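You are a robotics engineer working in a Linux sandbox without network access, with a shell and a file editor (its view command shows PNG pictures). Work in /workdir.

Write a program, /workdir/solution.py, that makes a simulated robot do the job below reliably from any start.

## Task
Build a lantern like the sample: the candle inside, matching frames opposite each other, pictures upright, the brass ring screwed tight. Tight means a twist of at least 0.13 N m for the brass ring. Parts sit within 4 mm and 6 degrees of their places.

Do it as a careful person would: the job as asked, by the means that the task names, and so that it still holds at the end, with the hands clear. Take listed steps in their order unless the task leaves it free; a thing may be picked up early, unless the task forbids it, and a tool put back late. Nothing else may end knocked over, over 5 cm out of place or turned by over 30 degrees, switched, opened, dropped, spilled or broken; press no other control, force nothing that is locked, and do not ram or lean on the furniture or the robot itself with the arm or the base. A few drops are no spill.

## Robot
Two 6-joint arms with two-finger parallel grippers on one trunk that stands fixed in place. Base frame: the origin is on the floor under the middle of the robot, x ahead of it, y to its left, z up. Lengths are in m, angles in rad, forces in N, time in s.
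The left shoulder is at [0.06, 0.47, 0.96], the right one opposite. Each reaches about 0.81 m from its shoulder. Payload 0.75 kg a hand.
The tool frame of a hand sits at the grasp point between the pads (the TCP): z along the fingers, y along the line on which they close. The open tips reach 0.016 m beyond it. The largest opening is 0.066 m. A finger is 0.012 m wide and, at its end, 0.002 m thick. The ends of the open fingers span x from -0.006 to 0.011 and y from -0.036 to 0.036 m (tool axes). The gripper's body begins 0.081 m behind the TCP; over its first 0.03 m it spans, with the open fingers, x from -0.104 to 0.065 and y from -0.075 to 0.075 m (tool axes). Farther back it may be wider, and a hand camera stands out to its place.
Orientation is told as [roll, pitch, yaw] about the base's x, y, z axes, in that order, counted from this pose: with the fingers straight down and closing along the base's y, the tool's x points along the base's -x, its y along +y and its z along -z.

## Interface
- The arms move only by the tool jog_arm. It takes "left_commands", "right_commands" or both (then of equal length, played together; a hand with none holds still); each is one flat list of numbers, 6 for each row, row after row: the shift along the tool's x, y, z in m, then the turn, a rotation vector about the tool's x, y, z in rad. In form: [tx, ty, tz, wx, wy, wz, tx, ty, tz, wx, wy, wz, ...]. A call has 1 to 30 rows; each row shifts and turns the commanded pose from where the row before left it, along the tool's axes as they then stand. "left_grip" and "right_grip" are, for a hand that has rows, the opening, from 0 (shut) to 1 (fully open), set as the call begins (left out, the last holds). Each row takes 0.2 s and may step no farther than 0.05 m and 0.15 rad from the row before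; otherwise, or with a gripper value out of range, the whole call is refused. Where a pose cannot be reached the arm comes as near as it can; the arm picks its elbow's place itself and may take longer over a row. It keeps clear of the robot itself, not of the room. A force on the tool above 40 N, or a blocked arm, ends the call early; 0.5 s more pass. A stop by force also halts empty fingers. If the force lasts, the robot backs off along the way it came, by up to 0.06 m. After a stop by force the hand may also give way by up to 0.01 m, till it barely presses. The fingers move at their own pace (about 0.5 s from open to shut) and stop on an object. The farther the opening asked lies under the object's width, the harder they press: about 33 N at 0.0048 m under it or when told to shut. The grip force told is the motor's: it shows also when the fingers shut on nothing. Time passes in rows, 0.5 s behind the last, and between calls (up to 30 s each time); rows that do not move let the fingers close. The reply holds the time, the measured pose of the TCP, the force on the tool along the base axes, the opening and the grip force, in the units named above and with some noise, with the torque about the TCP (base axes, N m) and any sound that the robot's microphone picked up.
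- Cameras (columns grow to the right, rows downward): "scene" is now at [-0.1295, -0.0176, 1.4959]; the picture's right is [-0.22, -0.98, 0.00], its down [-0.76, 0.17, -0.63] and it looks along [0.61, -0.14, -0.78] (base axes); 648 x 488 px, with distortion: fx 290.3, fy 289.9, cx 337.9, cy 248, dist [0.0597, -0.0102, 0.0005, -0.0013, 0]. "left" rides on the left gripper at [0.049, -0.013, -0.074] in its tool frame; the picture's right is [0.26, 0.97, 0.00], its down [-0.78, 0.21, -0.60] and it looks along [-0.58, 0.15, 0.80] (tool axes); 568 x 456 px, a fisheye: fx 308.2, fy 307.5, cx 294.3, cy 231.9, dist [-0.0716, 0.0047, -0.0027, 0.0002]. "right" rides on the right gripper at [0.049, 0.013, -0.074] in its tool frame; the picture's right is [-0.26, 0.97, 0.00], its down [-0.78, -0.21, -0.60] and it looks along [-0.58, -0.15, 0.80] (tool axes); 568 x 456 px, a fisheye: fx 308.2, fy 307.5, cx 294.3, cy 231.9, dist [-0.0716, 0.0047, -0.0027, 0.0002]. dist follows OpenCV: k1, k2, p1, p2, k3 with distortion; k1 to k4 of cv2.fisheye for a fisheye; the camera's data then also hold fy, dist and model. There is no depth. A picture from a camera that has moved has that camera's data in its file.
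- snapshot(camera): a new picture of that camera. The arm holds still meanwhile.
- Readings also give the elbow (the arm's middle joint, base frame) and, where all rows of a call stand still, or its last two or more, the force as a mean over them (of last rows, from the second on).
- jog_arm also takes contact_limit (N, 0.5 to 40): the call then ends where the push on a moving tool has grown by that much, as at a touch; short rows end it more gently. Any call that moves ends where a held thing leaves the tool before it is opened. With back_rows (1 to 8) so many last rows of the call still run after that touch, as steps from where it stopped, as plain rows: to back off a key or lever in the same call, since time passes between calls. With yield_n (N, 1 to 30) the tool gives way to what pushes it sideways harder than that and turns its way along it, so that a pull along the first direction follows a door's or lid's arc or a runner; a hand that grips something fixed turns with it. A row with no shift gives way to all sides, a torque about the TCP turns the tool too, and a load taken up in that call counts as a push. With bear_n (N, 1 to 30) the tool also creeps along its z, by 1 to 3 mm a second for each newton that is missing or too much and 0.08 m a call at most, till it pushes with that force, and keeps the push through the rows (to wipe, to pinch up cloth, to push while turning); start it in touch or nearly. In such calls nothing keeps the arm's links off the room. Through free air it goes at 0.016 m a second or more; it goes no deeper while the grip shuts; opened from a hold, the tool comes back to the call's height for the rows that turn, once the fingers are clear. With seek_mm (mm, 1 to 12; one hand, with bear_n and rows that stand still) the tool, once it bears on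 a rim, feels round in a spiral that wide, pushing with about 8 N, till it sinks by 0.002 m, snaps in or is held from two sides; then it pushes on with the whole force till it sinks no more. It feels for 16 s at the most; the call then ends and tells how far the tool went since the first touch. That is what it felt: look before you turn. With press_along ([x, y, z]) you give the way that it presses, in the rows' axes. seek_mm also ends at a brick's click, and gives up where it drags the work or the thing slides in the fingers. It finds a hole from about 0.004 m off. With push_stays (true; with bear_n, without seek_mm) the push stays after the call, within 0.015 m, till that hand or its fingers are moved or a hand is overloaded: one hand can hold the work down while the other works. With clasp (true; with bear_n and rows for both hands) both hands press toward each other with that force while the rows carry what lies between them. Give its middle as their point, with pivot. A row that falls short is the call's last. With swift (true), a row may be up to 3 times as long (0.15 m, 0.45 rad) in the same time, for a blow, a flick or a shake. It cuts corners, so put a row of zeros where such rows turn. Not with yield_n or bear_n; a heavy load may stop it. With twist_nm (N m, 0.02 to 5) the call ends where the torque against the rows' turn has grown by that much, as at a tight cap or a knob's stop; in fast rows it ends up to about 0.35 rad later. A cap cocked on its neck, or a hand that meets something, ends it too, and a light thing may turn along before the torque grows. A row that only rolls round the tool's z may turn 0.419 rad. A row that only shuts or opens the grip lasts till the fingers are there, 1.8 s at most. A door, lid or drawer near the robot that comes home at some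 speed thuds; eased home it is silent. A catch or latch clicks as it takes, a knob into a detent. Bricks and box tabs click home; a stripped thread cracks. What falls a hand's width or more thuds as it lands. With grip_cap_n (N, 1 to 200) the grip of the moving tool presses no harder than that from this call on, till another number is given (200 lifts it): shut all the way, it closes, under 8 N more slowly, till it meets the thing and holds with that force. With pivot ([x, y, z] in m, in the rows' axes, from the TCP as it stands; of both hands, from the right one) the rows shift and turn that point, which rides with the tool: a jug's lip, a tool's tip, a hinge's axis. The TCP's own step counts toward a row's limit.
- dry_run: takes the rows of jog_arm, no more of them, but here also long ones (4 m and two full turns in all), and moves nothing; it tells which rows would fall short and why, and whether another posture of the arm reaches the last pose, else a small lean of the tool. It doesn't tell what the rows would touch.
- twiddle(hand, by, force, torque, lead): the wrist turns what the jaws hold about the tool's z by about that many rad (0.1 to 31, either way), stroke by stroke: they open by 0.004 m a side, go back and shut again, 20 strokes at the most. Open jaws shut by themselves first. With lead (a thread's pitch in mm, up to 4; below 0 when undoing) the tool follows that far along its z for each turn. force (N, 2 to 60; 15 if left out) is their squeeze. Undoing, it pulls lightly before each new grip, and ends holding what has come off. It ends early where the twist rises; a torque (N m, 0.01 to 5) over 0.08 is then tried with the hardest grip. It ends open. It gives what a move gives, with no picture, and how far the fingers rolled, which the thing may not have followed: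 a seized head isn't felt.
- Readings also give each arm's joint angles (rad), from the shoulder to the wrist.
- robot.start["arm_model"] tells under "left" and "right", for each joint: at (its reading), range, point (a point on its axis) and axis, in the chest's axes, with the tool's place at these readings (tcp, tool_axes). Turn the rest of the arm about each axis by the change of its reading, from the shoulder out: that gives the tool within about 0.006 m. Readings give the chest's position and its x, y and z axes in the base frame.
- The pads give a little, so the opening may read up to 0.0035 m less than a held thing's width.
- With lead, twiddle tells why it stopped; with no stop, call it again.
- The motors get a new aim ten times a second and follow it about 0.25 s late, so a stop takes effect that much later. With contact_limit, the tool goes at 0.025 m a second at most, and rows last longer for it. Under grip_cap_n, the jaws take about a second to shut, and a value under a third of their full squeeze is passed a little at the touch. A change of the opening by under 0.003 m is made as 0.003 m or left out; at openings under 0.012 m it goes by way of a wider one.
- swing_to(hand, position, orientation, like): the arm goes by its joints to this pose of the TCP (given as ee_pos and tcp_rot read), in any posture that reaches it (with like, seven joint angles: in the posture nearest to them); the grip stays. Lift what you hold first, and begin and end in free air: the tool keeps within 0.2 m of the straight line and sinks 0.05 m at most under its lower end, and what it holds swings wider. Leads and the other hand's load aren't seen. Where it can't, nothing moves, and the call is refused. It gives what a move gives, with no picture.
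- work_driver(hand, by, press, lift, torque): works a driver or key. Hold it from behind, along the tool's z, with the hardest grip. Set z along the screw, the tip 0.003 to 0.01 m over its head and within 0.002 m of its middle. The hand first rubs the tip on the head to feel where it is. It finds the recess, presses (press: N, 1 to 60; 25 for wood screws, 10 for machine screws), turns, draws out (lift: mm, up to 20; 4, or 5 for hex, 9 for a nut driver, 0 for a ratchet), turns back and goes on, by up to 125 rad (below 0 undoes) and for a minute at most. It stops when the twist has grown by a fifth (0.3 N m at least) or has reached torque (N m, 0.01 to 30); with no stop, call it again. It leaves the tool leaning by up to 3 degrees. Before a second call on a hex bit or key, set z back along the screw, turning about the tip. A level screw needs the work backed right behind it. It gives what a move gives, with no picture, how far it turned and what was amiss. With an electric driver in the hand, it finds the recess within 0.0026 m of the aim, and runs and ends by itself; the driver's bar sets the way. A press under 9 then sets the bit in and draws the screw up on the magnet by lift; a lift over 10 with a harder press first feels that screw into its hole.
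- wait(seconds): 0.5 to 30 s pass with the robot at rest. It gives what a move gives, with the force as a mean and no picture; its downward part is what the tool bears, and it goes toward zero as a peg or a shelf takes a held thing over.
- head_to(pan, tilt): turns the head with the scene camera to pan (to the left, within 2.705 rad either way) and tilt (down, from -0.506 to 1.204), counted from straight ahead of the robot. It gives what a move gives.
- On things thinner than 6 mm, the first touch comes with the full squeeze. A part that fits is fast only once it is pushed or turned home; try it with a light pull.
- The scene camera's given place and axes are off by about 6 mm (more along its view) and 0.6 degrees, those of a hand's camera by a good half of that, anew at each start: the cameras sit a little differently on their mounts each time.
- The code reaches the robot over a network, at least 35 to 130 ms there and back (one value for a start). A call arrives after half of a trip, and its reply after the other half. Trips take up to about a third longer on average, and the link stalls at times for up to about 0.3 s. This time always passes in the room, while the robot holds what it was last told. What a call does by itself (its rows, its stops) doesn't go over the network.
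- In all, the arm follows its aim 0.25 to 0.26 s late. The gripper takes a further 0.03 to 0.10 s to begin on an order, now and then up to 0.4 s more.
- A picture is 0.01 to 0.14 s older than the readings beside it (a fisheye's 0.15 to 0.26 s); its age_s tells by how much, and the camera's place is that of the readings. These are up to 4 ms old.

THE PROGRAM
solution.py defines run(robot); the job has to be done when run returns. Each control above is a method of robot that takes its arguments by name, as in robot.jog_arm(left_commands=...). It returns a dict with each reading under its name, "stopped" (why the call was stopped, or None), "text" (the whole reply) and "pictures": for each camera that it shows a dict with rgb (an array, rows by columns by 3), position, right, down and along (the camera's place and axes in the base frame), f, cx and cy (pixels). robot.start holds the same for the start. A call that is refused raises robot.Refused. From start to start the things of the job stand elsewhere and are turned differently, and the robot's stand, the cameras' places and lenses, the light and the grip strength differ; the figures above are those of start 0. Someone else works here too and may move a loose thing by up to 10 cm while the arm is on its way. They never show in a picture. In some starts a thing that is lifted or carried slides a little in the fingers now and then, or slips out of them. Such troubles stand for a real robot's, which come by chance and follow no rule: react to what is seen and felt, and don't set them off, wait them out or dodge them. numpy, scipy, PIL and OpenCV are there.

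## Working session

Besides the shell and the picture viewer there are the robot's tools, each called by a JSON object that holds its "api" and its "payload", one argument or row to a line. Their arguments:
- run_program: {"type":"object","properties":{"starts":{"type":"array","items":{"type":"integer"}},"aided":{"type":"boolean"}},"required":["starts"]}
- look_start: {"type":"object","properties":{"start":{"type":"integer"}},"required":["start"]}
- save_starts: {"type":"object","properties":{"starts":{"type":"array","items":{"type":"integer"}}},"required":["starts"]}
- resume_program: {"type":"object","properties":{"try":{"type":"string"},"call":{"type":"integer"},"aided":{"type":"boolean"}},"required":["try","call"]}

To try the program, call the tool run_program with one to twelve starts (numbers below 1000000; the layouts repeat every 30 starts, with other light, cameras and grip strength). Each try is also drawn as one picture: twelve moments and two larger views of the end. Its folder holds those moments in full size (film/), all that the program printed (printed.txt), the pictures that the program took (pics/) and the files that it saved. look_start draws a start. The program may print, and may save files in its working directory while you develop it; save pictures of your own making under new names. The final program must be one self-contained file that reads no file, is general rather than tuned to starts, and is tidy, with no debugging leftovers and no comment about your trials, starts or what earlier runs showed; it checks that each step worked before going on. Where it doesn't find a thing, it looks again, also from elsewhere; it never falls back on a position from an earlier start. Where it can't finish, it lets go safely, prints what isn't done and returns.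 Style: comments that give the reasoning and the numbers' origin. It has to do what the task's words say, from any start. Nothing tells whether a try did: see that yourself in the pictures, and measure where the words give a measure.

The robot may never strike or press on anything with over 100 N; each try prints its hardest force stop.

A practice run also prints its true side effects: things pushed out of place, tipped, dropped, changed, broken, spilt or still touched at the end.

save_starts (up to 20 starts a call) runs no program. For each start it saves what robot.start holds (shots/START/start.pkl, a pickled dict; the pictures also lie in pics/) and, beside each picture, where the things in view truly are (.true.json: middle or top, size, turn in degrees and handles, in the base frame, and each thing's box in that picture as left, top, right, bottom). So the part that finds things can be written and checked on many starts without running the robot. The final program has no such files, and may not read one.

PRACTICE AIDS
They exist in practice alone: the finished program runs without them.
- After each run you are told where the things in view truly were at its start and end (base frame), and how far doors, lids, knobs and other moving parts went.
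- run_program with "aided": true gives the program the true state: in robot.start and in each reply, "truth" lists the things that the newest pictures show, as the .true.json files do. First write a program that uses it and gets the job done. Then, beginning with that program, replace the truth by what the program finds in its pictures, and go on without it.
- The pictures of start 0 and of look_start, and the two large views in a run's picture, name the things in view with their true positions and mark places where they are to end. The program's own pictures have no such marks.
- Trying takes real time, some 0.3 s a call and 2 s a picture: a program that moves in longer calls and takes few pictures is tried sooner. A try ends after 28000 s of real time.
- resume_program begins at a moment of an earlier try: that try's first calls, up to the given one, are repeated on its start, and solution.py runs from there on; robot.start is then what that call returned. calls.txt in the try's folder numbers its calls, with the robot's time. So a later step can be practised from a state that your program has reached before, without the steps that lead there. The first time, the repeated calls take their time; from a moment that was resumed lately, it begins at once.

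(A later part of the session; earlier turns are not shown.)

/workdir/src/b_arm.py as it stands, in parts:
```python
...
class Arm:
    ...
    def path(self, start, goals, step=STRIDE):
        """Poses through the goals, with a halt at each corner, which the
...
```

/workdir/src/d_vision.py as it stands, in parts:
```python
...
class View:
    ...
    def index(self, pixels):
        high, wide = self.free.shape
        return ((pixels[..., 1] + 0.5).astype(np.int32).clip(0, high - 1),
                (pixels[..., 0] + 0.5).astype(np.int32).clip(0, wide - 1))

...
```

View /workdir/tmp/a.png

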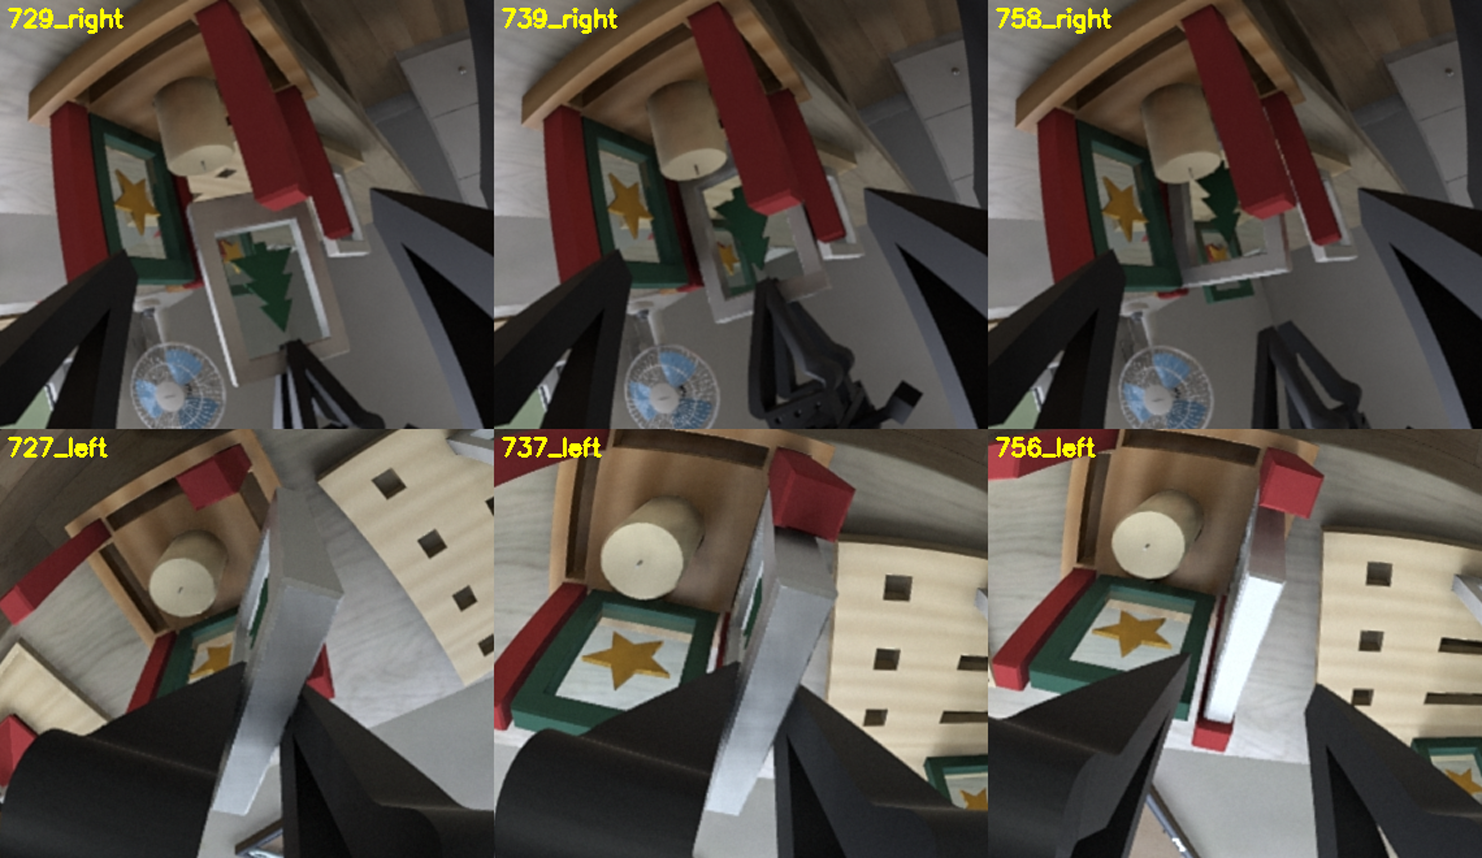

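```bash
cd /workdir
for s in 133:744 135:655; do echo == $s; grep -B9 "\[${s#*:}\] final" runs/026_start${s%:*}/notes.txt | sed -E 's/ +/ /g; s/\[ /[/g; s/np.float64//g' | cut -c1-110; done; python3 - <<'E'
import glob
rows=[]
for f in sorted(glob.glob('/workdir/runs/02[56]_start*/notes.txt')):
    last=None; on=False; n=0
    for l in open(f):
        w=l.replace('[',' ').replace(']',' ').split()
        if len(w)<3: continue
        if w[1]=='=====': on=w[3]=='frame'; tilt=w[6] if on else 0; seq=[]
        if on and w[1]=='hover': seq=[]
        if on and w[1] in('try','jiggled'): seq.append(w[1][0]+w[4])
        if on and w[1]=='final': rows.append((float(seq[-1][1:]),f[-13:-10],tilt,seq,[float(x) for x in w[5:11]])); on=False
rows.sort(key=lambda r:-r[0])
for r in rows[:22]: print(r[1],r[2],' '.join(r[3]),'| z %.1f pitch %.0f'%(r[4][2],r[4][4]))
print(len(rows),[round(r[0]) for r in rows[22:]])
E
```

```text
== 133:744
[721] between [-0.66 0.77 28.49 5.05 2.49 -211.62]
[727] sight 0.61 [3.89 0.51 -1.99 4.1 -28.35 3.38] 0.75 [0.2 -1.02 -0.89 2.27 7. -4.06] [(0.75), (0.75)]
[730] hover 0 [-0.6 -0.06 3.55 -2.71 2.07 -3.37]
[731] try [-0.26 1.26 -2.5 5.46 3.29 -0.89]
[732] try [6.97 -0.04 -4.47 -5.39 -14.9 3.07]
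[734] jiggled [9.28 2.06 -6. -3.98 -19.88 8.23]
[735] try [9.12 1.8 -6.01 -5.2 -19.42 6.68]
[737] jiggled [9.72 2.71 -7.38 -4.8 -21.28 7.4 ]
[744] sight 0.69 [-5.75 0. 7.22 -11.66 159.59 2.25] 0.7 [-1.02 0.67 0.51 -1.58 5.22 3.95] [(0.69), (0.69)]
[744] final white frame 0.69 [-4.5 -0.73 6.92 -7.51 161.39 -1.37]
== 135:655
[638] hover 2 [1.86 1.29 4.56 3.79 -2.65 -1.59]
[639] try [2.25 -0.04 -1.44 -2.14 -3.14 1.87]
[640] try [2.86 2.7 -1.7 4.5 -9.98 4.8 ]
[642] jiggled [-3.73 2.69 -6.01 -0.59 2.8 10.13]
[643] try [-2. 6.13 -6.78 8.91 -7.32 10.51]
[645] jiggled [-5.55 4.3 -10.71 6.38 2.8 6.71]
[646] try [-1.13 3.57 -9.05 8.37 -5.89 0.56]
[648] jiggled [-5.95 0.35 -15.57 -7.89 8.76 9.96]
[655] sight 0.64 [4.28 0.54 5.52 -3.78 -157.04 6.65] 0.81 [0.31 -0.52 -0.22 4.29 -0.7 -4.34] [(0.81), (0.81)]
[655] final green frame 0.64 [3.47 0.16 5.99 1.14 -160.67 10.62]
133 0 t-2.5 t-4.47 j-6. t-6.01 j-7.38 | z 6.9 pitch 161
128 20 t-4.94 t-8.15 j-8.44 | z 0.8 pitch 10
127 25 t-0.75 j-6.14 t-3.77 j-9.51 | z 0.1 pitch -3
125 0 t-4.05 t-9.35 t-9.37 j-9.88 | z 0.4 pitch 2
124 35 t-3.09 t-8.53 t-9.39 j-10.11 | z 0.3 pitch 1
121 0 t-2.04 t-7.43 t-10.58 | z 0.5 pitch 5
136 0 t-0.24 t-5.45 t-10.56 t-10.65 | z 0.0 pitch 2
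124 35 t-3.22 t-9.87 t-10.82 | z 0.4 pitch -1
126 10 t-2.12 t-6.95 t-10.53 t-10.82 | z 0.1 pitch 3
133 20 t-4.34 t-8.66 t-10.82 | z 0.1 pitch -8
123 10 t-2.63 t-8.58 t-10.97 | z -0.2 pitch -4
120 30 t-1.46 t-7.55 t-11.01 | z 0.8 pitch -6
127 10 t-0.75 j-8.61 t-11.01 | z 0.1 pitch 2
135 10 t-2.08 t-7.2 t-10.9 t-11.01 | z 0.4 pitch -1
135 0 t-4.87 t-11.01 | z -8.5 pitch -3
134 20 t-3.46 t-8.65 t-11.04 | z 0.1 pitch -7
119 10 t-1.55 t-6.25 t-10.96 t-11.05 | z 0.9 pitch 0
141 30 t0.51 j-11.05 | z 0.8 pitch -7
123 15 t-2.07 t-7.29 t-11.1 | z 0.5 pitch 1
130 20 t-2.51 t-7.7 t-11.1 | z 0.5 pitch 2
128 20 t0.49 j-10.2 t-11.13 | z -2.1 pitch 12
132 15 t-3.05 t-9.45 t-11.17 | z -2.1 pitch 2
94 [-11, -11, -11, -11, -11, -11, -11, -11, -11, -11, -11, -11, -12, -12, -12, -12, -12, -12, -12, -12, -12, -12, -12, -12, -12, -12, -12, -12, -12, -12, -12, -12, -12, -12, -12, -12, -12, -12, -12, -12, -12, -12, -12, -12, -12, -12, -12, -12, -12, -13, -13, -13, -13, -13, -13, -13, -13, -13, -13, -13, -13, -13, -13, -13, -13, -13, -13, -13, -14, -14, -14, -16]
```

```bash
cd /workdir && python3 - <<'E'
import glob,collections
rows=collections.defaultdict(list)
for f in sorted(glob.glob('/workdir/runs/02[0156]_start*/notes.txt')):
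    on=None
    for l in open(f):
        w=l.replace('[',' ').replace(']',' ').split()
        if len(w)<3: continue
        if w[1]=='=====': on='frame' if w[3]=='frame' else w[2] if w[2]!='ring' else None; tilt=w[w.index('tilt')+1]; seq=[]
        if on and w[1]=='hover': seq=[]; h=[float(x) for x in w[3:6]]
        if on and w[1] in('try','jiggled'): seq.append([float(x) for x in w[2:8]])
        if on and w[1]=='final' and seq:
            k=2+len(w[2:])-7; rows[on].append((f[7]+f[-13:-10],tilt,seq[-1],h,[float(x) for x in w[-6:]])); on=None
for k,R in rows.items():
    R.sort(key=lambda r:-abs(r[2][0])); print(k,len(R))
    for r in R[:14 if k=='frame' else 3]: print('  ',r[0],'tilt',r[1],'foot',r[2][:3],'pitch',r[2][4],'hover x',r[3][0],'| z %.1f pitch %.0f'%(r[4][2],r[4][4]))
E
```

```text
candle 44
   r108 tilt 0 foot [-5.36, -0.37, -11.15] pitch 17.55 hover x -0.31 | z -1.3 pitch -2
   r110 tilt 0 foot [-2.87, 0.48, -13.74] pitch 10.43 hover x -0.49 | z -0.2 pitch -8
   r109 tilt 0 foot [-2.25, -0.81, -11.67] pitch 15.68 hover x -0.98 | z -0.1 pitch -7
post 168
   r138 tilt 10 foot [-3.06, -1.56, -12.28] pitch 9.14 hover x -0.54 | z -0.2 pitch -10
   r126 tilt 30 foot [-3.01, 1.73, -11.38] pitch 14.77 hover x 0.1 | z 0.2 pitch -5
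   rt60 tilt 10 foot [-2.96, -0.87, -11.41] pitch 14.13 hover x 0.0 | z 0.1 pitch -9
frame 169
   r133 tilt 0 foot [9.72, 2.71, -7.38] pitch -21.28 hover x -0.6 | z 6.9 pitch 161
   r106 tilt 0 foot [6.93, -0.57, -6.93] pitch -17.32 hover x 0.31 | z 6.0 pitch 5
   r127 tilt 25 foot [-6.47, 5.32, -9.51] pitch 5.03 hover x -2.34 | z 0.1 pitch -3
   r135 tilt 10 foot [-5.95, 0.35, -15.57] pitch 8.76 hover x 1.86 | z 6.0 pitch -161
   rt67 tilt 15 foot [-4.83, -3.1, -11.02] pitch 16.12 hover x -0.65 | z 0.2 pitch -2
   rt45 tilt 0 foot [-4.4, -3.74, -11.37] pitch 11.91 hover x -0.28 | z -0.2 pitch 5
   r104 tilt 15 foot [-3.72, 2.11, -13.95] pitch -1.14 hover x 0.62 | z 1.0 pitch -173
   r105 tilt 0 foot [3.35, -4.46, -10.26] pitch -11.98 hover x -1.81 | z 1.5 pitch 11
   r132 tilt 35 foot [-3.12, -1.89, -11.81] pitch 10.9 hover x -0.9 | z 0.4 pitch -3
   r141 tilt 30 foot [-3.08, -1.74, -11.05] pitch 8.66 hover x -0.5 | z 0.8 pitch -7
   r120 tilt 25 foot [-2.71, -3.03, -12.13] pitch 13.31 hover x 0.38 | z 0.1 pitch -7
   r102 tilt 35 foot [-2.16, 3.15, -11.03] pitch 12.74 hover x -0.22 | z 0.6 pitch 0
   r122 tilt 10 foot [2.12, -0.45, -12.17] pitch -12.81 hover x 0.66 | z 0.3 pitch 4
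   r110 tilt 20 foot [1.98, 1.62, -11.33] pitch -10.13 hover x -1.48 | z 0.1 pitch 7
roof 41
   rt57 tilt 25 foot [2.81, 0.81, -7.33] pitch -12.2 hover x -0.78 | z -0.4 pitch 4
   r130 tilt 10 foot [2.41, -0.58, -8.07] pitch -9.64 hover x -0.03 | z -0.4 pitch 2
   rt45 tilt 10 foot [2.32, -0.03, -7.93] pitch -12.31 hover x 0.59 | z -0.2 pitch 4
```

```bash
cd /workdir && for s in 200 212; do echo $s; grep -n swing runs/027_start$s/calls.txt | cut -d: -f2 | tr '\n' ';'; echo; done; cat runs/02[0-6]_start*/notes.txt | grep colours | sed -E 's/np.float64//g; s/[][(),]/ /g' | awk '{d=$3-$4; if(d<0)d=-d; printf "%.2f(%s,%s)\n", d,$3,$4}' | sort -n | head -12 | tr '\n' ' '; echo; python3 - <<'E'
import re,glob,os
for s in (200,212):
    C=[l.split() for l in open(f'/workdir/runs/027_start{s}/calls.txt')]
    P=sorted(glob.glob(f'/workdir/runs/027_start{s}/pics/*.png'),key=lambda f:int(os.path.basename(f).split('_')[0]))
    P=[p for p in P if not os.path.basename(p).startswith('000')]
    sn=[int(c[0]) for c in C if c[-1]=='snapshot']
    for c in C:
        if c[-1]=='swing_to' and int(c[0])>3:
            k=sum(x<int(c[0]) for x in sn); print(s,c[0],len(sn),len(P),[os.path.basename(p) for p in P[k-2:k+3]])
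E
```

```text
200
1 1.4 s swing_to;2 2.8 s swing_to;173 272.4 s swing_to;196 315.2 s swing_to;
212
1 1.6 s swing_to;2 2.9 s swing_to;647 905.1 s swing_to;667 962.9 s swing_to;
0.01(0.59,0.6) 0.02(0.64,0.66) 0.04(0.64,0.68) 0.05(0.64,0.69) 0.05(0.67,0.72) 0.06(0.55,0.61) 0.06(0.61,0.67) 0.06(0.68,0.74) 0.07(0.59,0.66) 0.08(0.57,0.65) 0.08(0.63,0.71) 0.08(0.63,0.71) 
200 173 142 142 ['183_right.png', '188_right.png', '210_right.png', '213_right.png', '217_right.png']
200 196 142 142 ['217_right.png', '222_right.png', '235_right.png', '239_right.png', '242_right.png']
212 647 135 135 ['688_right.png', '693_left.png', '706_left.png', '709_left.png', '715_left.png']
212 667 135 135 ['709_left.png', '715_left.png', '727_left.png', '730_left.png', '736_left.png']
```

```bash
cd /workdir && ls && wc -l src/* && cat dev/final.sh && cat dev/mk.sh && cat src/h_job.py
```

```text
__pycache__
bak
dev
pics
runs
shots
solution.py
src
start0
tmp
  108 src/a_geometry.py
  320 src/b_arm.py
  248 src/c_shapes.py
  314 src/d_vision.py
   86 src/e_survey.py
  156 src/f_cell.py
  306 src/g_scout.py
  601 src/h_job.py
 2139 total
#!/bin/bash
# the clean program: src without the NOTE lines
cd /workdir; cat src/[a-z]_*.py | grep -v '^\s*NOTE(' > solution.py; python3 -m py_compile solution.py && wc -l solution.py
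#!/bin/bash
# usage: mk.sh [extra files]  -> solution.py
cd /workdir; cat src/[a-z]_*.py "$@" > solution.py; python3 -m py_compile solution.py && wc -l solution.py


# ------------------------------------------------------------------ the job

def tilted(point, azimuths=(0,)):
    """Grips at a point, from the upright one to those that reach farther."""
    return [pointing(point, azimuth, tilt * DEG) for azimuth in azimuths
            for tilt in (0, 10, 15, 20, 25, 30, 35, 40, 45, -20, -30, -40)]


# The jaws' opening before a grip, and the least and most that it reads in a
# good one: the width of what is gripped, less up to 4 mm that the pads give.
Jaws = collections.namedtuple('Jaws', 'opening least most')
# How a kind of part is handled: the grips to choose from, the turns that leave
# it the same, the jaws, how deep it sits in its place, from how high over that
# it comes down and by how many degrees askew, and how it is watched meanwhile:
# the height over its place that the other camera looks at, from what distance
# and slant.
Handling = collections.namedtuple(
    'Handling', 'grips turns jaws deep lift askew watch')
FROM_ABOVE = (0.05, 0.27, 45)
# A fallen post is taken with the fingertips, and lower down where its end
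# rests on something. Either end may become its top.
POST_HANDLING = Handling(
    tilted((0, 0, 0.104))
    + [pointing((0, 0, height), 0, tilt * DEG) @ shift(z=-0.012)
       for height in (0.1, 0.075) for tilt in (20, 40, 52, 58)],
    QUARTERS + [shift(z=POST_LONG) @ turn(np.pi * X) @ T for T in QUARTERS],
    Jaws(0.040, 0.012, 0.018), HOLE_DEEP, 0.05, 0, FROM_ABOVE)
# A frame swivels unless its top rail lies across the middle of the pads. It
# comes down between two posts, so a tilted hand holds it nearer to its own
# end of that rail, to stay clear of the post there. Square to the posts it
# would pass their tops by 4 mm; 40 degrees askew it has 11 mm to spare.
FRAME_HANDLING = Handling(
    [pointing((-back * MM, 0, 0.108), 0, tilt * DEG) @ shift(z=-PADS_AT)
     for tilt, back in ((0, 0), (10, 0), (15, 0), (20, 0), (25, 0), (25, 10),
                        (30, 10), (30, 15), (35, 15), (35, 20), (40, 20),
                        (40, 28), (45, 28))],
    HALVES, Jaws(0.034, 0.007, 0.014), HOLE_DEEP, 0.135, 40, FROM_ABOVE)
CANDLE_HANDLING = Handling(tilted((0, 0, 0.045)),
                           spun(np.eye(4), range(0, 360, 15)), Jaws(0.056, 0.033, 0.04),
                           HOLE_DEEP, 0.04, 0, FROM_ABOVE)
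ROOF_HANDLING = Handling(tilted((0, 0, CAP_TOP)), QUARTERS, Jaws(0.056, 0.032, 0.039),
                         SKIRT_DEEP, 0.04, 0, (0.04, 0.31, 70))
# The ring is pinched across its eye, the fingertips just over its nut.
EYE_JAWS = Jaws(0.014, 0.003, 0.007)
NUT_JAWS = Jaws(0.044, 0.020, 0.037)        # they may catch the eye as well
RIB_JAWS = Jaws(0.032, 0.021, 0.026)
# The 0.13 N m asked for, and as much again for friction that the torque's
# reading may hold.
TIGHT = 0.3
TRIES = 8


def spiral(k, pitch):
    """The k-th of some shifts that fill a disc evenly, from its middle out."""
    return shift(*pitch * np.sqrt(k) * level(2.4 * k))


class Job(Scout):

    def __init__(self, robot):
        super().__init__(robot)
        self.done = []          # the names of the parts that sit
        self.tight = False      # whether the ring has been felt to be tight

    # -------------------------------------------------------------- gripping

    def take(self, arm, thing, grip, jaws):
        """Come down on a thing with open jaws, and shut them on it."""
        arm.grip(jaws.opening)
        self.travel(arm, thing.T @ grip @ BACK)
        self.measure(arm, thing)
        if jaws is EYE_JAWS:
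            # The nut's dome rises by 1.5 mm under the shutting fingertips, and
            # 4 mm higher they would pass through the eye.
            arm.hover(thing.T @ grip, 2.5 * MM)
        else:
            arm.glide([thing.T @ grip @ shift(z=-back * MM) for back in (30, 10, 0)])
        NOTE('take miss', arm.miss() * 1e3)
        arm.grip(0)
        NOTE('width', arm.width, arm.squeeze)
        if not jaws.least < arm.width < jaws.most:
            self.let_go(arm, jaws)
            raise Trouble(f'the jaws have missed the {thing.name}')
        # The jaws bring the thing to their middle and square it to them.
        off = twist_of(inv(thing.T @ grip) @ arm.tool()) * [1, 0, 1, 0, 1, 0]
        arm.load, arm.hold = thing, inv(grip @ twist(off))

    def let_go(self, arm, jaws):
        """Open the jaws and draw them back."""
        if arm.load:
            arm.load.T = arm.tool() @ arm.hold
        if arm.push.any():
            arm.relax()
        arm.load, arm.goal = None, arm.tool()
        arm.grip(max(jaws.opening, arm.width + 8 * MM))
        arm.move(arm.goal @ BACK, step=0.012)

    def sight_load(self, arm, seat, hold_doubt=IN_HAND):
        """See how the load sits in the jaws now; it may have slid."""
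        if arm.dropped():
            raise Trouble(f'the {arm.load.name} has slipped out')
        self.sight(arm, arm.load, seat, hold_doubt)
        arm.hold = inv(arm.tool()) @ arm.load.T

    def park(self, arm):
        if norm(arm.goal[:3, 3] - self.home(arm)[:3, 3]) > 0.02:
            self.travel(arm, self.home(arm))

    # ----------------------------------------------------------------- steps

    def explore(self):
        """Calibrate both arms and find all things. Till then the hands keep
        over the tallest parts, and higher still where the sample may be."""
        left, right = self.link.arms
        for arm in (left, right):
            arm.swing(self.home(arm))
        self.zones += [Body('unseen', Shape().solid(corners), np.eye(4))
                       for corners in (box(1, 2, 0.7, 0.875, 0.7),
                                       box(0.6, 0.4, 0.7, 1.01, 0.45, -0.65))]
        # Each search begins beside the last thing found, the first one in the
        # middle of the table.
        self.base = Body('base', BASE, standing((0.42, -0.04, TABLE), 0), LOOSE)
        self.attempt(self.calibrate, left)
        self.board = Body('board', BOARD, standing(
            self.base.T[:3, 3] + 0.24 * Y, -np.pi / 2), LOOSE)
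        self.attempt(self.find_rack)
        self.park(left)
        self.attempt(self.calibrate, right)

        def beside(thing, x, y, z):
            return standing((thing.T[0, 3] + x, thing.T[1, 3] + y, z), 0)

        self.roof = Body('roof', ROOF, beside(self.base, 0, -0.29, TRAY_FLOOR), LOOSE)
        self.attempt(self.search, right, self.roof)
        sample = Body('sample', ROOF, beside(self.roof, 0, -0.21, SAMPLE_ROOF), LOOSE)
        self.attempt(self.search, right, sample)
        sample.shape = SAMPLE
        self.things += [self.base, self.roof, sample]
        # The roof lies square in the tray, whose left end is for small parts.
        tray = max((self.roof.T @ quarter for quarter in QUARTERS),
                   key=lambda T: T[0, 0])
        self.free_spots = [np.r_[carry(tray, (x, 0.125, 0))[:2], TRAY_FLOOR]
                           for x in (0, 0.04, -0.04)]
        self.roof_spot = np.r_[tray[:2, 3], TRAY_FLOOR]
        self.candle = Body('candle', CANDLE,
                           beside(self.roof, 0.03, 0.125, TRAY_FLOOR), LOOSE)
        self.attempt(self.search, right, self.candle, [self.candle.T])
        self.things.append(self.candle)
        self.zones = [PLATFORM]
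        self.ring = Body('ring', RING, beside(self.roof, -0.04, 0.125, TRAY_FLOOR),
                         doubt(3, 3, 2, 5))

    def bring_base(self):
        """Slide the base to the table's front, between the arms or as near to
        that as the board allows: only there can they reach all its holes. A
        corner then points at the left shoulder, so that no slot is the
        farthest. Nearer than 0.33 m, the robot's stand would hide it from the
        side. It is taken by the rib between a slot and the recess."""
        arm, base = self.right, self.base
        front = carry(self.board.T, BOARD.dots)[:, 0].min()
        spot = Body('spot', BASE, standing(
            (max(front + 0.04, 0.33), self.board.T[1, 3] - 0.25, TABLE), -9 * DEG))
        while spot.gap(self.board) > 0.01 and spot.T[1, 3] < 0.04:
            spot.T = shift(y=2 * MM) @ spot.T
        grips = sorted(tilted((0, 0.031, 0.034), (0, np.pi)),
                       key=lambda T: T[2, 2])
        ends = [spot.T @ quarter for quarter in QUARTERS]
        _, grip, start, _ = self.grasp_for(
            [arm], base, grips, [base.T @ quarter for quarter in QUARTERS],
            ends, RIB_JAWS.opening, 0.04)
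        base.relabel(start)
        self.take(arm, base, grip, RIB_JAWS)
        try:
            self.measure(arm, base)
            end = max((T for T in ends if arm.reaches(T @ grip, 8 * MM)),
                      key=lambda T: T[:3, 0] @ base.T[:3, 0]) @ grip
            arm.move(shift(z=3 * MM) @ arm.goal, shift(z=3 * MM) @ end, end,
                     step=0.01)
        finally:
            self.let_go(arm, RIB_JAWS)
        self.measure(arm, base)
        base.relabel(max((base.T @ quarter for quarter in QUARTERS),
                         key=lambda T: T[0, 0]))
        off = twist_of(inv(spot.T) @ base.T)
        if norm(off[:2]) > 0.015 or abs(off[5]) > 8 * DEG:
            raise Trouble('the base has not come along')

    def fetch(self, part, place, how, arms):
        """Take a part, with a grip in which it can be set into its place."""
        # The jaws must not shut on the eye of a ring that rides on the part.
        starts = [part.T @ T for T in how.turns]
        clear = [T for T in starts
                 if all(abs(T[:3, 1] @ rider.T[:3, 0]) < np.cos(30 * DEG)
                        for rider in part.riders)]
        plan = functools.partial(
            self.grasp_for, arms, part, how.grips, width=how.jaws.opening,
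            lift=how.lift, askew=how.askew,
            ends=[self.base.T @ place @ T for T in how.turns])
        try:
            arm, grip, start, _ = plan(clear)
        except Trouble:
            arm, grip, start, _ = plan(starts)
        NOTE('=====', part.name, arm.hand, 'tilt', round(np.arccos(-grip[2, 2]) / DEG), round(grip[0, 3] * 1e3))
        part.relabel(start)
        self.park(self.other(arm))
        self.take(arm, part, grip, how.jaws)
        if self.carrier(part):
            self.carrier(part).riders.remove(part)
        arm.move(shift(z=0.02) @ arm.goal, step=0.005)
        NOTE('lifted', (arm.tool() - arm.goal)[:3, 3] * 1e3, arm.force)
        arm.grasp = grip
        return arm

    def insert(self, arm, place, how):
        """Set the load into its place on the base. It is dabbed at the hole,
        each time after a new look, and pushed on only while it sinks."""
        deep, top = how.deep, how.lift - how.deep

        def pose(height, askew=0):
            return (self.base.T @ place @ shift(z=deep + height)
                    @ turn(askew * DEG * Z) @ inv(arm.hold))

        def foot():
            return twist_of(inv(self.base.T @ place @ shift(z=deep))
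                            @ arm.tool() @ arm.hold)

        def sinks(aside):
            """Lower it by 6 mm. One that is held up may have caught the hole
            with its chamfer, and then a push and a jiggle bring it in."""
            height = max(foot()[2] - 6 * MM, -deep - 2 * MM)
            arm.push[:] = 0
            arm.move(aside @ pose(height), step=1.2 * MM, rest=1)
            NOTE('try', foot() * 1e3)
            if foot()[2] > max(height + 2.5 * MM, 2 * MM - deep):
                arm.press(3)
                arm.jiggle()
                NOTE('jiggled', foot() * 1e3)
            return foot()[2] < height + 2.5 * MM

        # It is turned to face the other camera, if the arm reaches that.
        goal = self.base.T @ place
        towards = goal[:3, 3] - self.other(arm).shoulder
        askew = max((how.askew, -how.askew), key=lambda angle: (
            arm.reaches(pose(top, angle), 8 * MM),
            abs(towards @ (goal @ turn(angle * DEG * Z))[:3, 1])))
        way_out = [pose(0.018), pose(min(0.04, top), askew), pose(top, askew)]
        there = norm(foot() * [1, 1, 0.3, 0.1, 0.1, 0.1]) < 0.015
        if not there:
            self.travel(arm, way_out[-1])
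        try:
            self.watch(arm, self.base, carry(goal, how.watch[0] * Z), pose(-deep),
                       *how.watch[1:], goal[:3, 1] if askew else None)
            self.sight_load(arm, self.base)
            if askew and not there:
                arm.glide([pose(h, askew) for h in (top - 0.008, 0.09, 0.06)],
                          arm.hold)
                self.sight_load(arm, self.base)
                arm.glide([pose(h, share * askew) for h, share in
                           ((0.05, 0.8), (0.042, 0.6), (0.03, 0.3))], arm.hold)
                NOTE('between', foot() * 1e3)
            arm.glide([pose(0.025), pose(0.018)], arm.hold)
            for dab in range(10):
                # The looks from higher up were clearer, and hold till a touch.
                self.sight_load(arm, self.base, IN_HAND if dab else STILL_HELD)
                aside = spiral(dab, 0.8 * MM)
                arm.glide([aside @ pose(h * MM) for h in (12, 7, 3)], arm.hold)
                NOTE('hover', dab, foot() * 1e3)
                while foot()[2] > 1 * MM - deep and sinks(aside):
                    aside = np.eye(4) if foot()[2] < -5 * MM else aside
                # The pictures may be wrong about its height by 4 mm.
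                if foot()[2] < -0.55 * deep:
                    return
                arm.push[:] = 0
                arm.move(pose(0.018), step=0.006)
            raise Trouble(f'the {arm.load.name} does not go in')
        except Trouble:
            arm.push[:] = 0
            above = [T for T in way_out if T[2, 3] > arm.goal[2, 3] - 0.01]
            arm.move(arm.goal, *above, step=0.012)
            raise

    def sits(self, part):
        """Whether a part was last seen in its place."""
        place = self.base.T @ self.places[part]
        NOTE('final', part.name, round(part.support, 2), twist_of(inv(place) @ part.T) * 1e3)
        return part.support > SURE and in_place(part.T, place)

    def inspect(self, parts):
        """Find some parts on the base anew, from two sides."""
        self.park(self.left)
        views = [self.look_at(self.right, carry(self.base.T, 0.08 * Z), 0.26,
                              azimuth, 35, 0, camera_doubt)
                 for azimuth, camera_doubt in ((-45, FIXED), (25, SURVEYED_CAMERA))]
        if not self.match(views, self.base, LOOSE):
            raise self.lose(self.base)
        for part in parts:
            place = self.base.T @ self.places[part]
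            seen = Body(part.name, part.shape, part.T, SET_DOWN)
            find(views, seen, 0, [part.T, place, shift(z=HOLE_DEEP) @ place],
                 self.rest(part))
            part.T, part.support = seen.T, seen.support

    def mount(self, part, place, how, arms):
        """Bring a part to its place on the base, and see that it sits. One that
        is there already gets a second look before it is taken out again."""
        if part in self.base.riders:
            self.inspect([part])
            if self.sits(part):
                return
            if part.support < SURE:
                self.base.riders.remove(part)
                raise self.lose(part, fallen=True)
        arm = next((arm for arm in arms if arm.load is part), None)
        arm = arm or self.fetch(part, place, how, arms)
        end = self.easiest(arm, part, [self.base.T @ place @ T for T in how.turns],
                           arm.grasp, how.jaws.opening, 2 * MM, how.lift, how.askew)
        if end is None:
            raise Trouble(f'the {part.name} cannot be brought to its place')
        place = self.places[part] = inv(self.base.T) @ end
        self.insert(arm, place, how)
        try:
            self.let_go(arm, how.jaws)
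            part.T = self.base.T @ place
            self.sight(arm, part, self.base, SET_DOWN)
        finally:
            self.base.riders.append(part)
        if not self.sits(part):
            raise Trouble(f'the {part.name} does not sit in its place')
        part.T = self.base.T @ place

    def stand_ring(self):
        """A lying ring is taken by its nut with the hand tilted over the eye,
        and set down with the hand tilted the other way. Where there is no
        room for that, it is first laid down afresh."""
        arm, ring = self.right, self.ring
        for _ in range(4):
            if lean_of(ring.T) < 15 * DEG:
                return
            nut = carry(ring.T, NUT_HIGH / 2 * Z)
            in_nut = inv(standing(nut, heading(-ring.T[:, 2]))) @ ring.T

            def grips(*angles):
                return [inv(in_nut) @ pointing((0, 0, 0), 0, tilt * DEG)
                        @ turn(roll * DEG * Z) @ shift(z=-0.01)
                        for tilt, roll in angles]

            def plan(choice, starts, ends):
                return self.grasp_for([arm], ring, choice, starts, ends,
                                      NUT_JAWS.opening, 0.05)

            # The hand's turn is shared about evenly between its two tilts.
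            lean = min(lean_of(ring.T) / DEG, 88)
            slanted = grips((lean / 2 + 3, 0), (lean / 2 - 3, 180))
            upright, lying = (
                [T @ in_nut for spot in self.free_spots
                 for T in spun(shift(*spot) @ middle, range(0, 360, 15))]
                for middle in (shift(z=9 * MM) @ turn(lean * DEG * Y),
                               shift(z=NUT_RADIUS)))
            try:
                _, grip, _, end = plan(slanted, [ring.T], upright)
            except Trouble:
                _, _, end, _ = plan(slanted, lying, upright)
                _, grip, _, end = plan(grips((0, 0), (0, 180)), [ring.T], [end])
            NOTE('===== ring', 'tilt', round(np.arccos(-(ring.T @ grip)[2, 2].clip(-1, 1)) / DEG), round(lean_of(end) / DEG))
            self.take(arm, ring, grip, NUT_JAWS)
            arm.move(shift(z=0.05) @ arm.goal, step=0.01)
            end = end @ inv(arm.hold)
            self.travel(arm, shift(z=0.03) @ end)
            arm.glide([shift(z=h * MM) @ end for h in (15, 6, -2)], arm.hold)
            NOTE('set', arm.miss() * 1e3, arm.width)
            self.let_go(arm, NUT_JAWS)
            self.find_ring()
        raise Trouble('the ring does not stand up')

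    def pinch_ring(self):
        """Take the upright ring by its eye, with the wrist turned back."""
        arm, ring = self.right, self.ring
        grip = pointing((0, 0, 0.028), 0, 0)
        ring.relabel(min((ring.T @ half for half in HALVES), key=lambda T:
                         abs(arm.ik(T @ grip)[5] + 70 * DEG)))
        self.take(arm, ring, grip, EYE_JAWS)

    def start_ring(self):
        """Set the ring on the stud. A nut that is within a millimetre of it
        sinks by 2.5 mm before the thread takes."""
        arm, ring, roof = self.right, self.ring, self.roof
        if not arm.load:
            ring.T = standing(ring.T[:3, 3], heading(ring.T[:, 0]))
            self.pinch_ring()
            arm.move(shift(z=0.09) @ arm.goal, step=0.01)

        # The other camera is to see the eye from about the front, and the
        # wrist is to have a long first stroke before it.
        stud = standing(carry(roof.T, STUD_TOP * Z),
                        heading(roof.T[:3, 3] - self.left.shoulder))
        stud = min(spun(stud, (50, 70, 90, 110, 130, 230, 250, 270, 290, 310)),
                   key=lambda T: abs(arm.ik(T @ inv(arm.hold))[5] + 120 * DEG))

        def place(height):
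            return standing(carry(roof.T, (STUD_TOP + height) * Z),
                            heading(stud[:, 0]))

        def pose(height):
            return place(height) @ inv(arm.hold)

        def foot():
            return twist_of(inv(place(0)) @ arm.tool() @ arm.hold)

        self.travel(arm, pose(0.03))
        self.watch(arm, roof, place(0)[:3, 3], pose(0), 0.27, 65)
        self.sight_load(arm, roof)
        arm.glide([pose(0.02), pose(0.012)], arm.hold)
        for dab in range(14):
            self.sight_load(arm, roof)
            aside = spiral(dab, 0.4 * MM)
            arm.glide([aside @ pose(h * MM) for h in (8, 5, 2)], arm.hold)
            NOTE('hover', foot() * 1e3)
            arm.move(aside @ pose(-4 * MM), step=1 * MM, rest=1)
            NOTE('try', dab, foot() * 1e3)
            self.sight_load(arm, roof)
            NOTE('seen', foot() * 1e3)
            if foot()[2] < -1.5 * MM and norm(foot()[:2]) < 5 * MM:
                roof.riders.append(ring)
                return
            arm.move(pose(0.012), step=0.006)
        raise Trouble('the ring does not go on the stud')

    def turn_ring(self, force):
        """One clockwise stroke, bearing down; True if the ring is tight. The
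        steps are short, since the roof turns along once the nut has seated."""
        arm = self.right
        arm.press(force)
        before = arm.torque[2]
        while arm.aim[5] < 110 * DEG:
            arm.roll(12 * DEG)
            NOTE('  roll', round(arm.aim[5] / DEG), 'lag', round((arm.aim[5] - arm.q[5]) * 1e3, 1), round(before, 2), arm.torque[2], arm.force, arm.width, (arm.tool() - arm.goal)[:3, 3] * 1e3)
            if arm.torque[2] - max(before, 0) > TIGHT:
                return True
        return False

    def ring_height(self):
        """How high the nut stands over the cap, as seen from the side. The
        roof may have turned along with the last stroke."""
        ring, roof = self.ring, self.roof
        views = [self.look_at(self.right, ring.T[:3, 3], 0.2, 0, 45)]
        if not (self.match(views, roof, LOOSE, 0.012, spun(roof.T, range(-30, 6, 5)))
                and self.match(views, ring, ON_STUD, 0, spun(ring.T, RING_TURNS))):
            raise self.lose(ring)
        NOTE('tight', twist_of(inv(roof.T) @ ring.T) * 1e3)
        return (inv(roof.T) @ ring.T)[2, 3] - CAP_TOP

    def screw_ring(self):
        """Screw the ring down by half turns while the roof is in the tray,
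        where bearing down on it keeps it from turning along."""
        arm, ring, roof = self.right, self.ring, self.roof
        if ring not in roof.riders:
            self.tight = False
            if not arm.load:
                self.stand_ring()
            self.start_ring()
        for stroke in range(16):
            if self.tight:
                self.tight = self.ring_height() < 2.5 * MM
                if self.tight:
                    return
                raise Trouble('the ring jams before it is down')
            if not arm.load:
                self.pinch_ring()
            height = (inv(roof.T) @ ring.T)[2, 3] - CAP_TOP
            NOTE('stroke', stroke, 'height', round(height * 1e3, 1), roof.T[:2, 3] * 1e3, round(heading(roof.T[:, 0]) / DEG, 1))
            try:
                self.tight = self.turn_ring(min(4 + 2 * stroke, 14))
            finally:
                self.let_go(arm, EYE_JAWS)
            # It stays on the stud, and a stroke brings it about 0.5 mm lower.
            height = np.clip(height - 0.5 * MM, 0, 5 * MM)
            ring.T = standing(carry(roof.T, (CAP_TOP + height) * Z),
                              heading(ring.T[:, 0]))
        raise Trouble('the ring does not get tight')

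    # ------------------------------------------------------------- mishaps

    def get_clear(self, arm):
        """Stop pushing, rise from what the hand may touch, and park it."""
        arm.push[:] = 0
        arm.goal = arm.tool()
        if arm.dropped():
            arm.load.T = arm.tool() @ arm.hold
            self.lose(arm.load, fallen=True)
            arm.load = None
        if arm.goal[2, 3] < 1.0:
            arm.move(arm.raised(arm.goal, 0.03), step=0.012)
        if arm.stopped:
            arm.swing(arm.fk(arm.q))
        self.park(arm)

    def recover(self):
        """Get both arms clear, and seek what is not where it was."""
        for arm in self.link.arms:
            self.get_clear(arm)
        for thing in list(self.lost):
            self.locate(thing)

    def attempt(self, step, *arguments):
        """Do a step. Each step can take up from wherever a mishap left it."""
        for tried in range(TRIES):
            try:
                if tried:
                    self.recover()
                return step(*arguments)
            except Trouble as trouble:
                NOTE('TROUBLE', trouble)
                print(f'Trying again: {trouble}.')
                last = trouble
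        raise last

    def set_down(self, arm):
        """Put the load on a free spot, as it hangs in the jaws."""
        hanging = arm.tool() @ arm.hold
        lowest = carry(hanging, arm.load.shape.dots)[:, 2].min()
        spots = [*self.free_spots, self.roof_spot,
                 carry(self.board.T, (-0.17, 0, 0))]
        for spot, T in itertools.product(spots, spun(hanging, range(0, 360, 30))):
            low = shift(*spot - [*T[:2, 3], lowest]) @ T @ inv(arm.hold)
            high = shift(z=0.03) @ low
            if (arm.reaches(low, 8 * MM) and arm.reaches(low @ BACK)
                    and self.room(arm, high, self.obstacles(arm)) > 0.015
                    and self.route(arm, arm.goal, high)):
                self.travel(arm, high)
                arm.glide([shift(z=h * MM) @ low for h in (15, 6, -2)], arm.hold)
                return self.let_go(arm, Jaws(OPENING, 0, 0))
        raise Trouble(f'there is no room to set the {arm.load.name} down')

    def give_up(self):
        """Set down what is held, and get the hands clear."""
        for arm in self.link.arms:
            try:
                self.get_clear(arm)
                if arm.load:
                    self.set_down(arm)
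                    self.park(arm)
            except Trouble as trouble:
                print(f'The {arm.hand} hand stays where it is: {trouble}.')

    def build(self):
        """The ring is screwed on before the roof goes up: twisting it on the
        finished lantern would wring the posts. The posts go in before the
        frames, and the far side before the near one, which would hide it."""
        arms, floor = self.link.arms, BASE_HIGH - HOLE_DEEP

        def put(part, *how):
            self.attempt(self.mount, part, *how)
            self.done.append(part.name)

        self.explore()
        self.attempt(self.bring_base)
        put(self.candle, shift(z=floor), CANDLE_HANDLING, [self.right])
        self.attempt(self.park, self.left)
        self.attempt(self.find_ring)
        self.things.append(self.ring)
        self.attempt(self.screw_ring)
        self.done.append(self.ring.name)
        # Side 3 is the far one; sides 3 and 1 get one pair, 0 and 2 the other.
        # A frame hangs upright all the way, so its picture stays so.
        posts = self.board.riders[:4]
        frames = [self.board.riders[k] for k in (6, 5, 4, 7)]
        pair = [part for part in frames if part.shape is frames[0].shape]
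        frames = [pair[0], *(part for part in frames if part not in pair), pair[1]]
        walls = [(post, QUARTERS[side] @ shift(HOLES_AT, HOLES_AT, floor),
                  POST_HANDLING, arms) for post, side in zip(posts, (3, 2, 0, 1))]
        walls += [(part, QUARTERS[side] @ shift(0, HOLES_AT, floor),
                   FRAME_HANDLING, arms) for part, side in zip(frames, (3, 0, 2, 1))]
        for wall in walls:
            put(*wall)
        # The roof will shut them in, so see that none has been disturbed.
        self.attempt(self.inspect, posts + frames)
        for wall in walls:
            if not self.sits(wall[0]):
                self.done.remove(wall[0].name)
                put(*wall)
        put(self.roof, shift(z=floor + POST_LONG - SKIRT_DEEP), ROOF_HANDLING,
            [self.right])
        for arm in arms:
            self.attempt(self.park, arm)


PARTS = ['candle', 'ring', 'roof'] + 4 * ['post'] + 2 * ['white frame', 'green frame']


def run(robot):
    job = Job(robot)
    try:
        job.build()
        print('The lantern is built.')
    except Trouble as trouble:
        job.give_up()
        missing = collections.Counter(PARTS) - collections.Counter(job.done)
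        print(f'Giving up: {trouble}. Not in place:',
              ', '.join(f'{count} {name}' for name, count in missing.items()))
```

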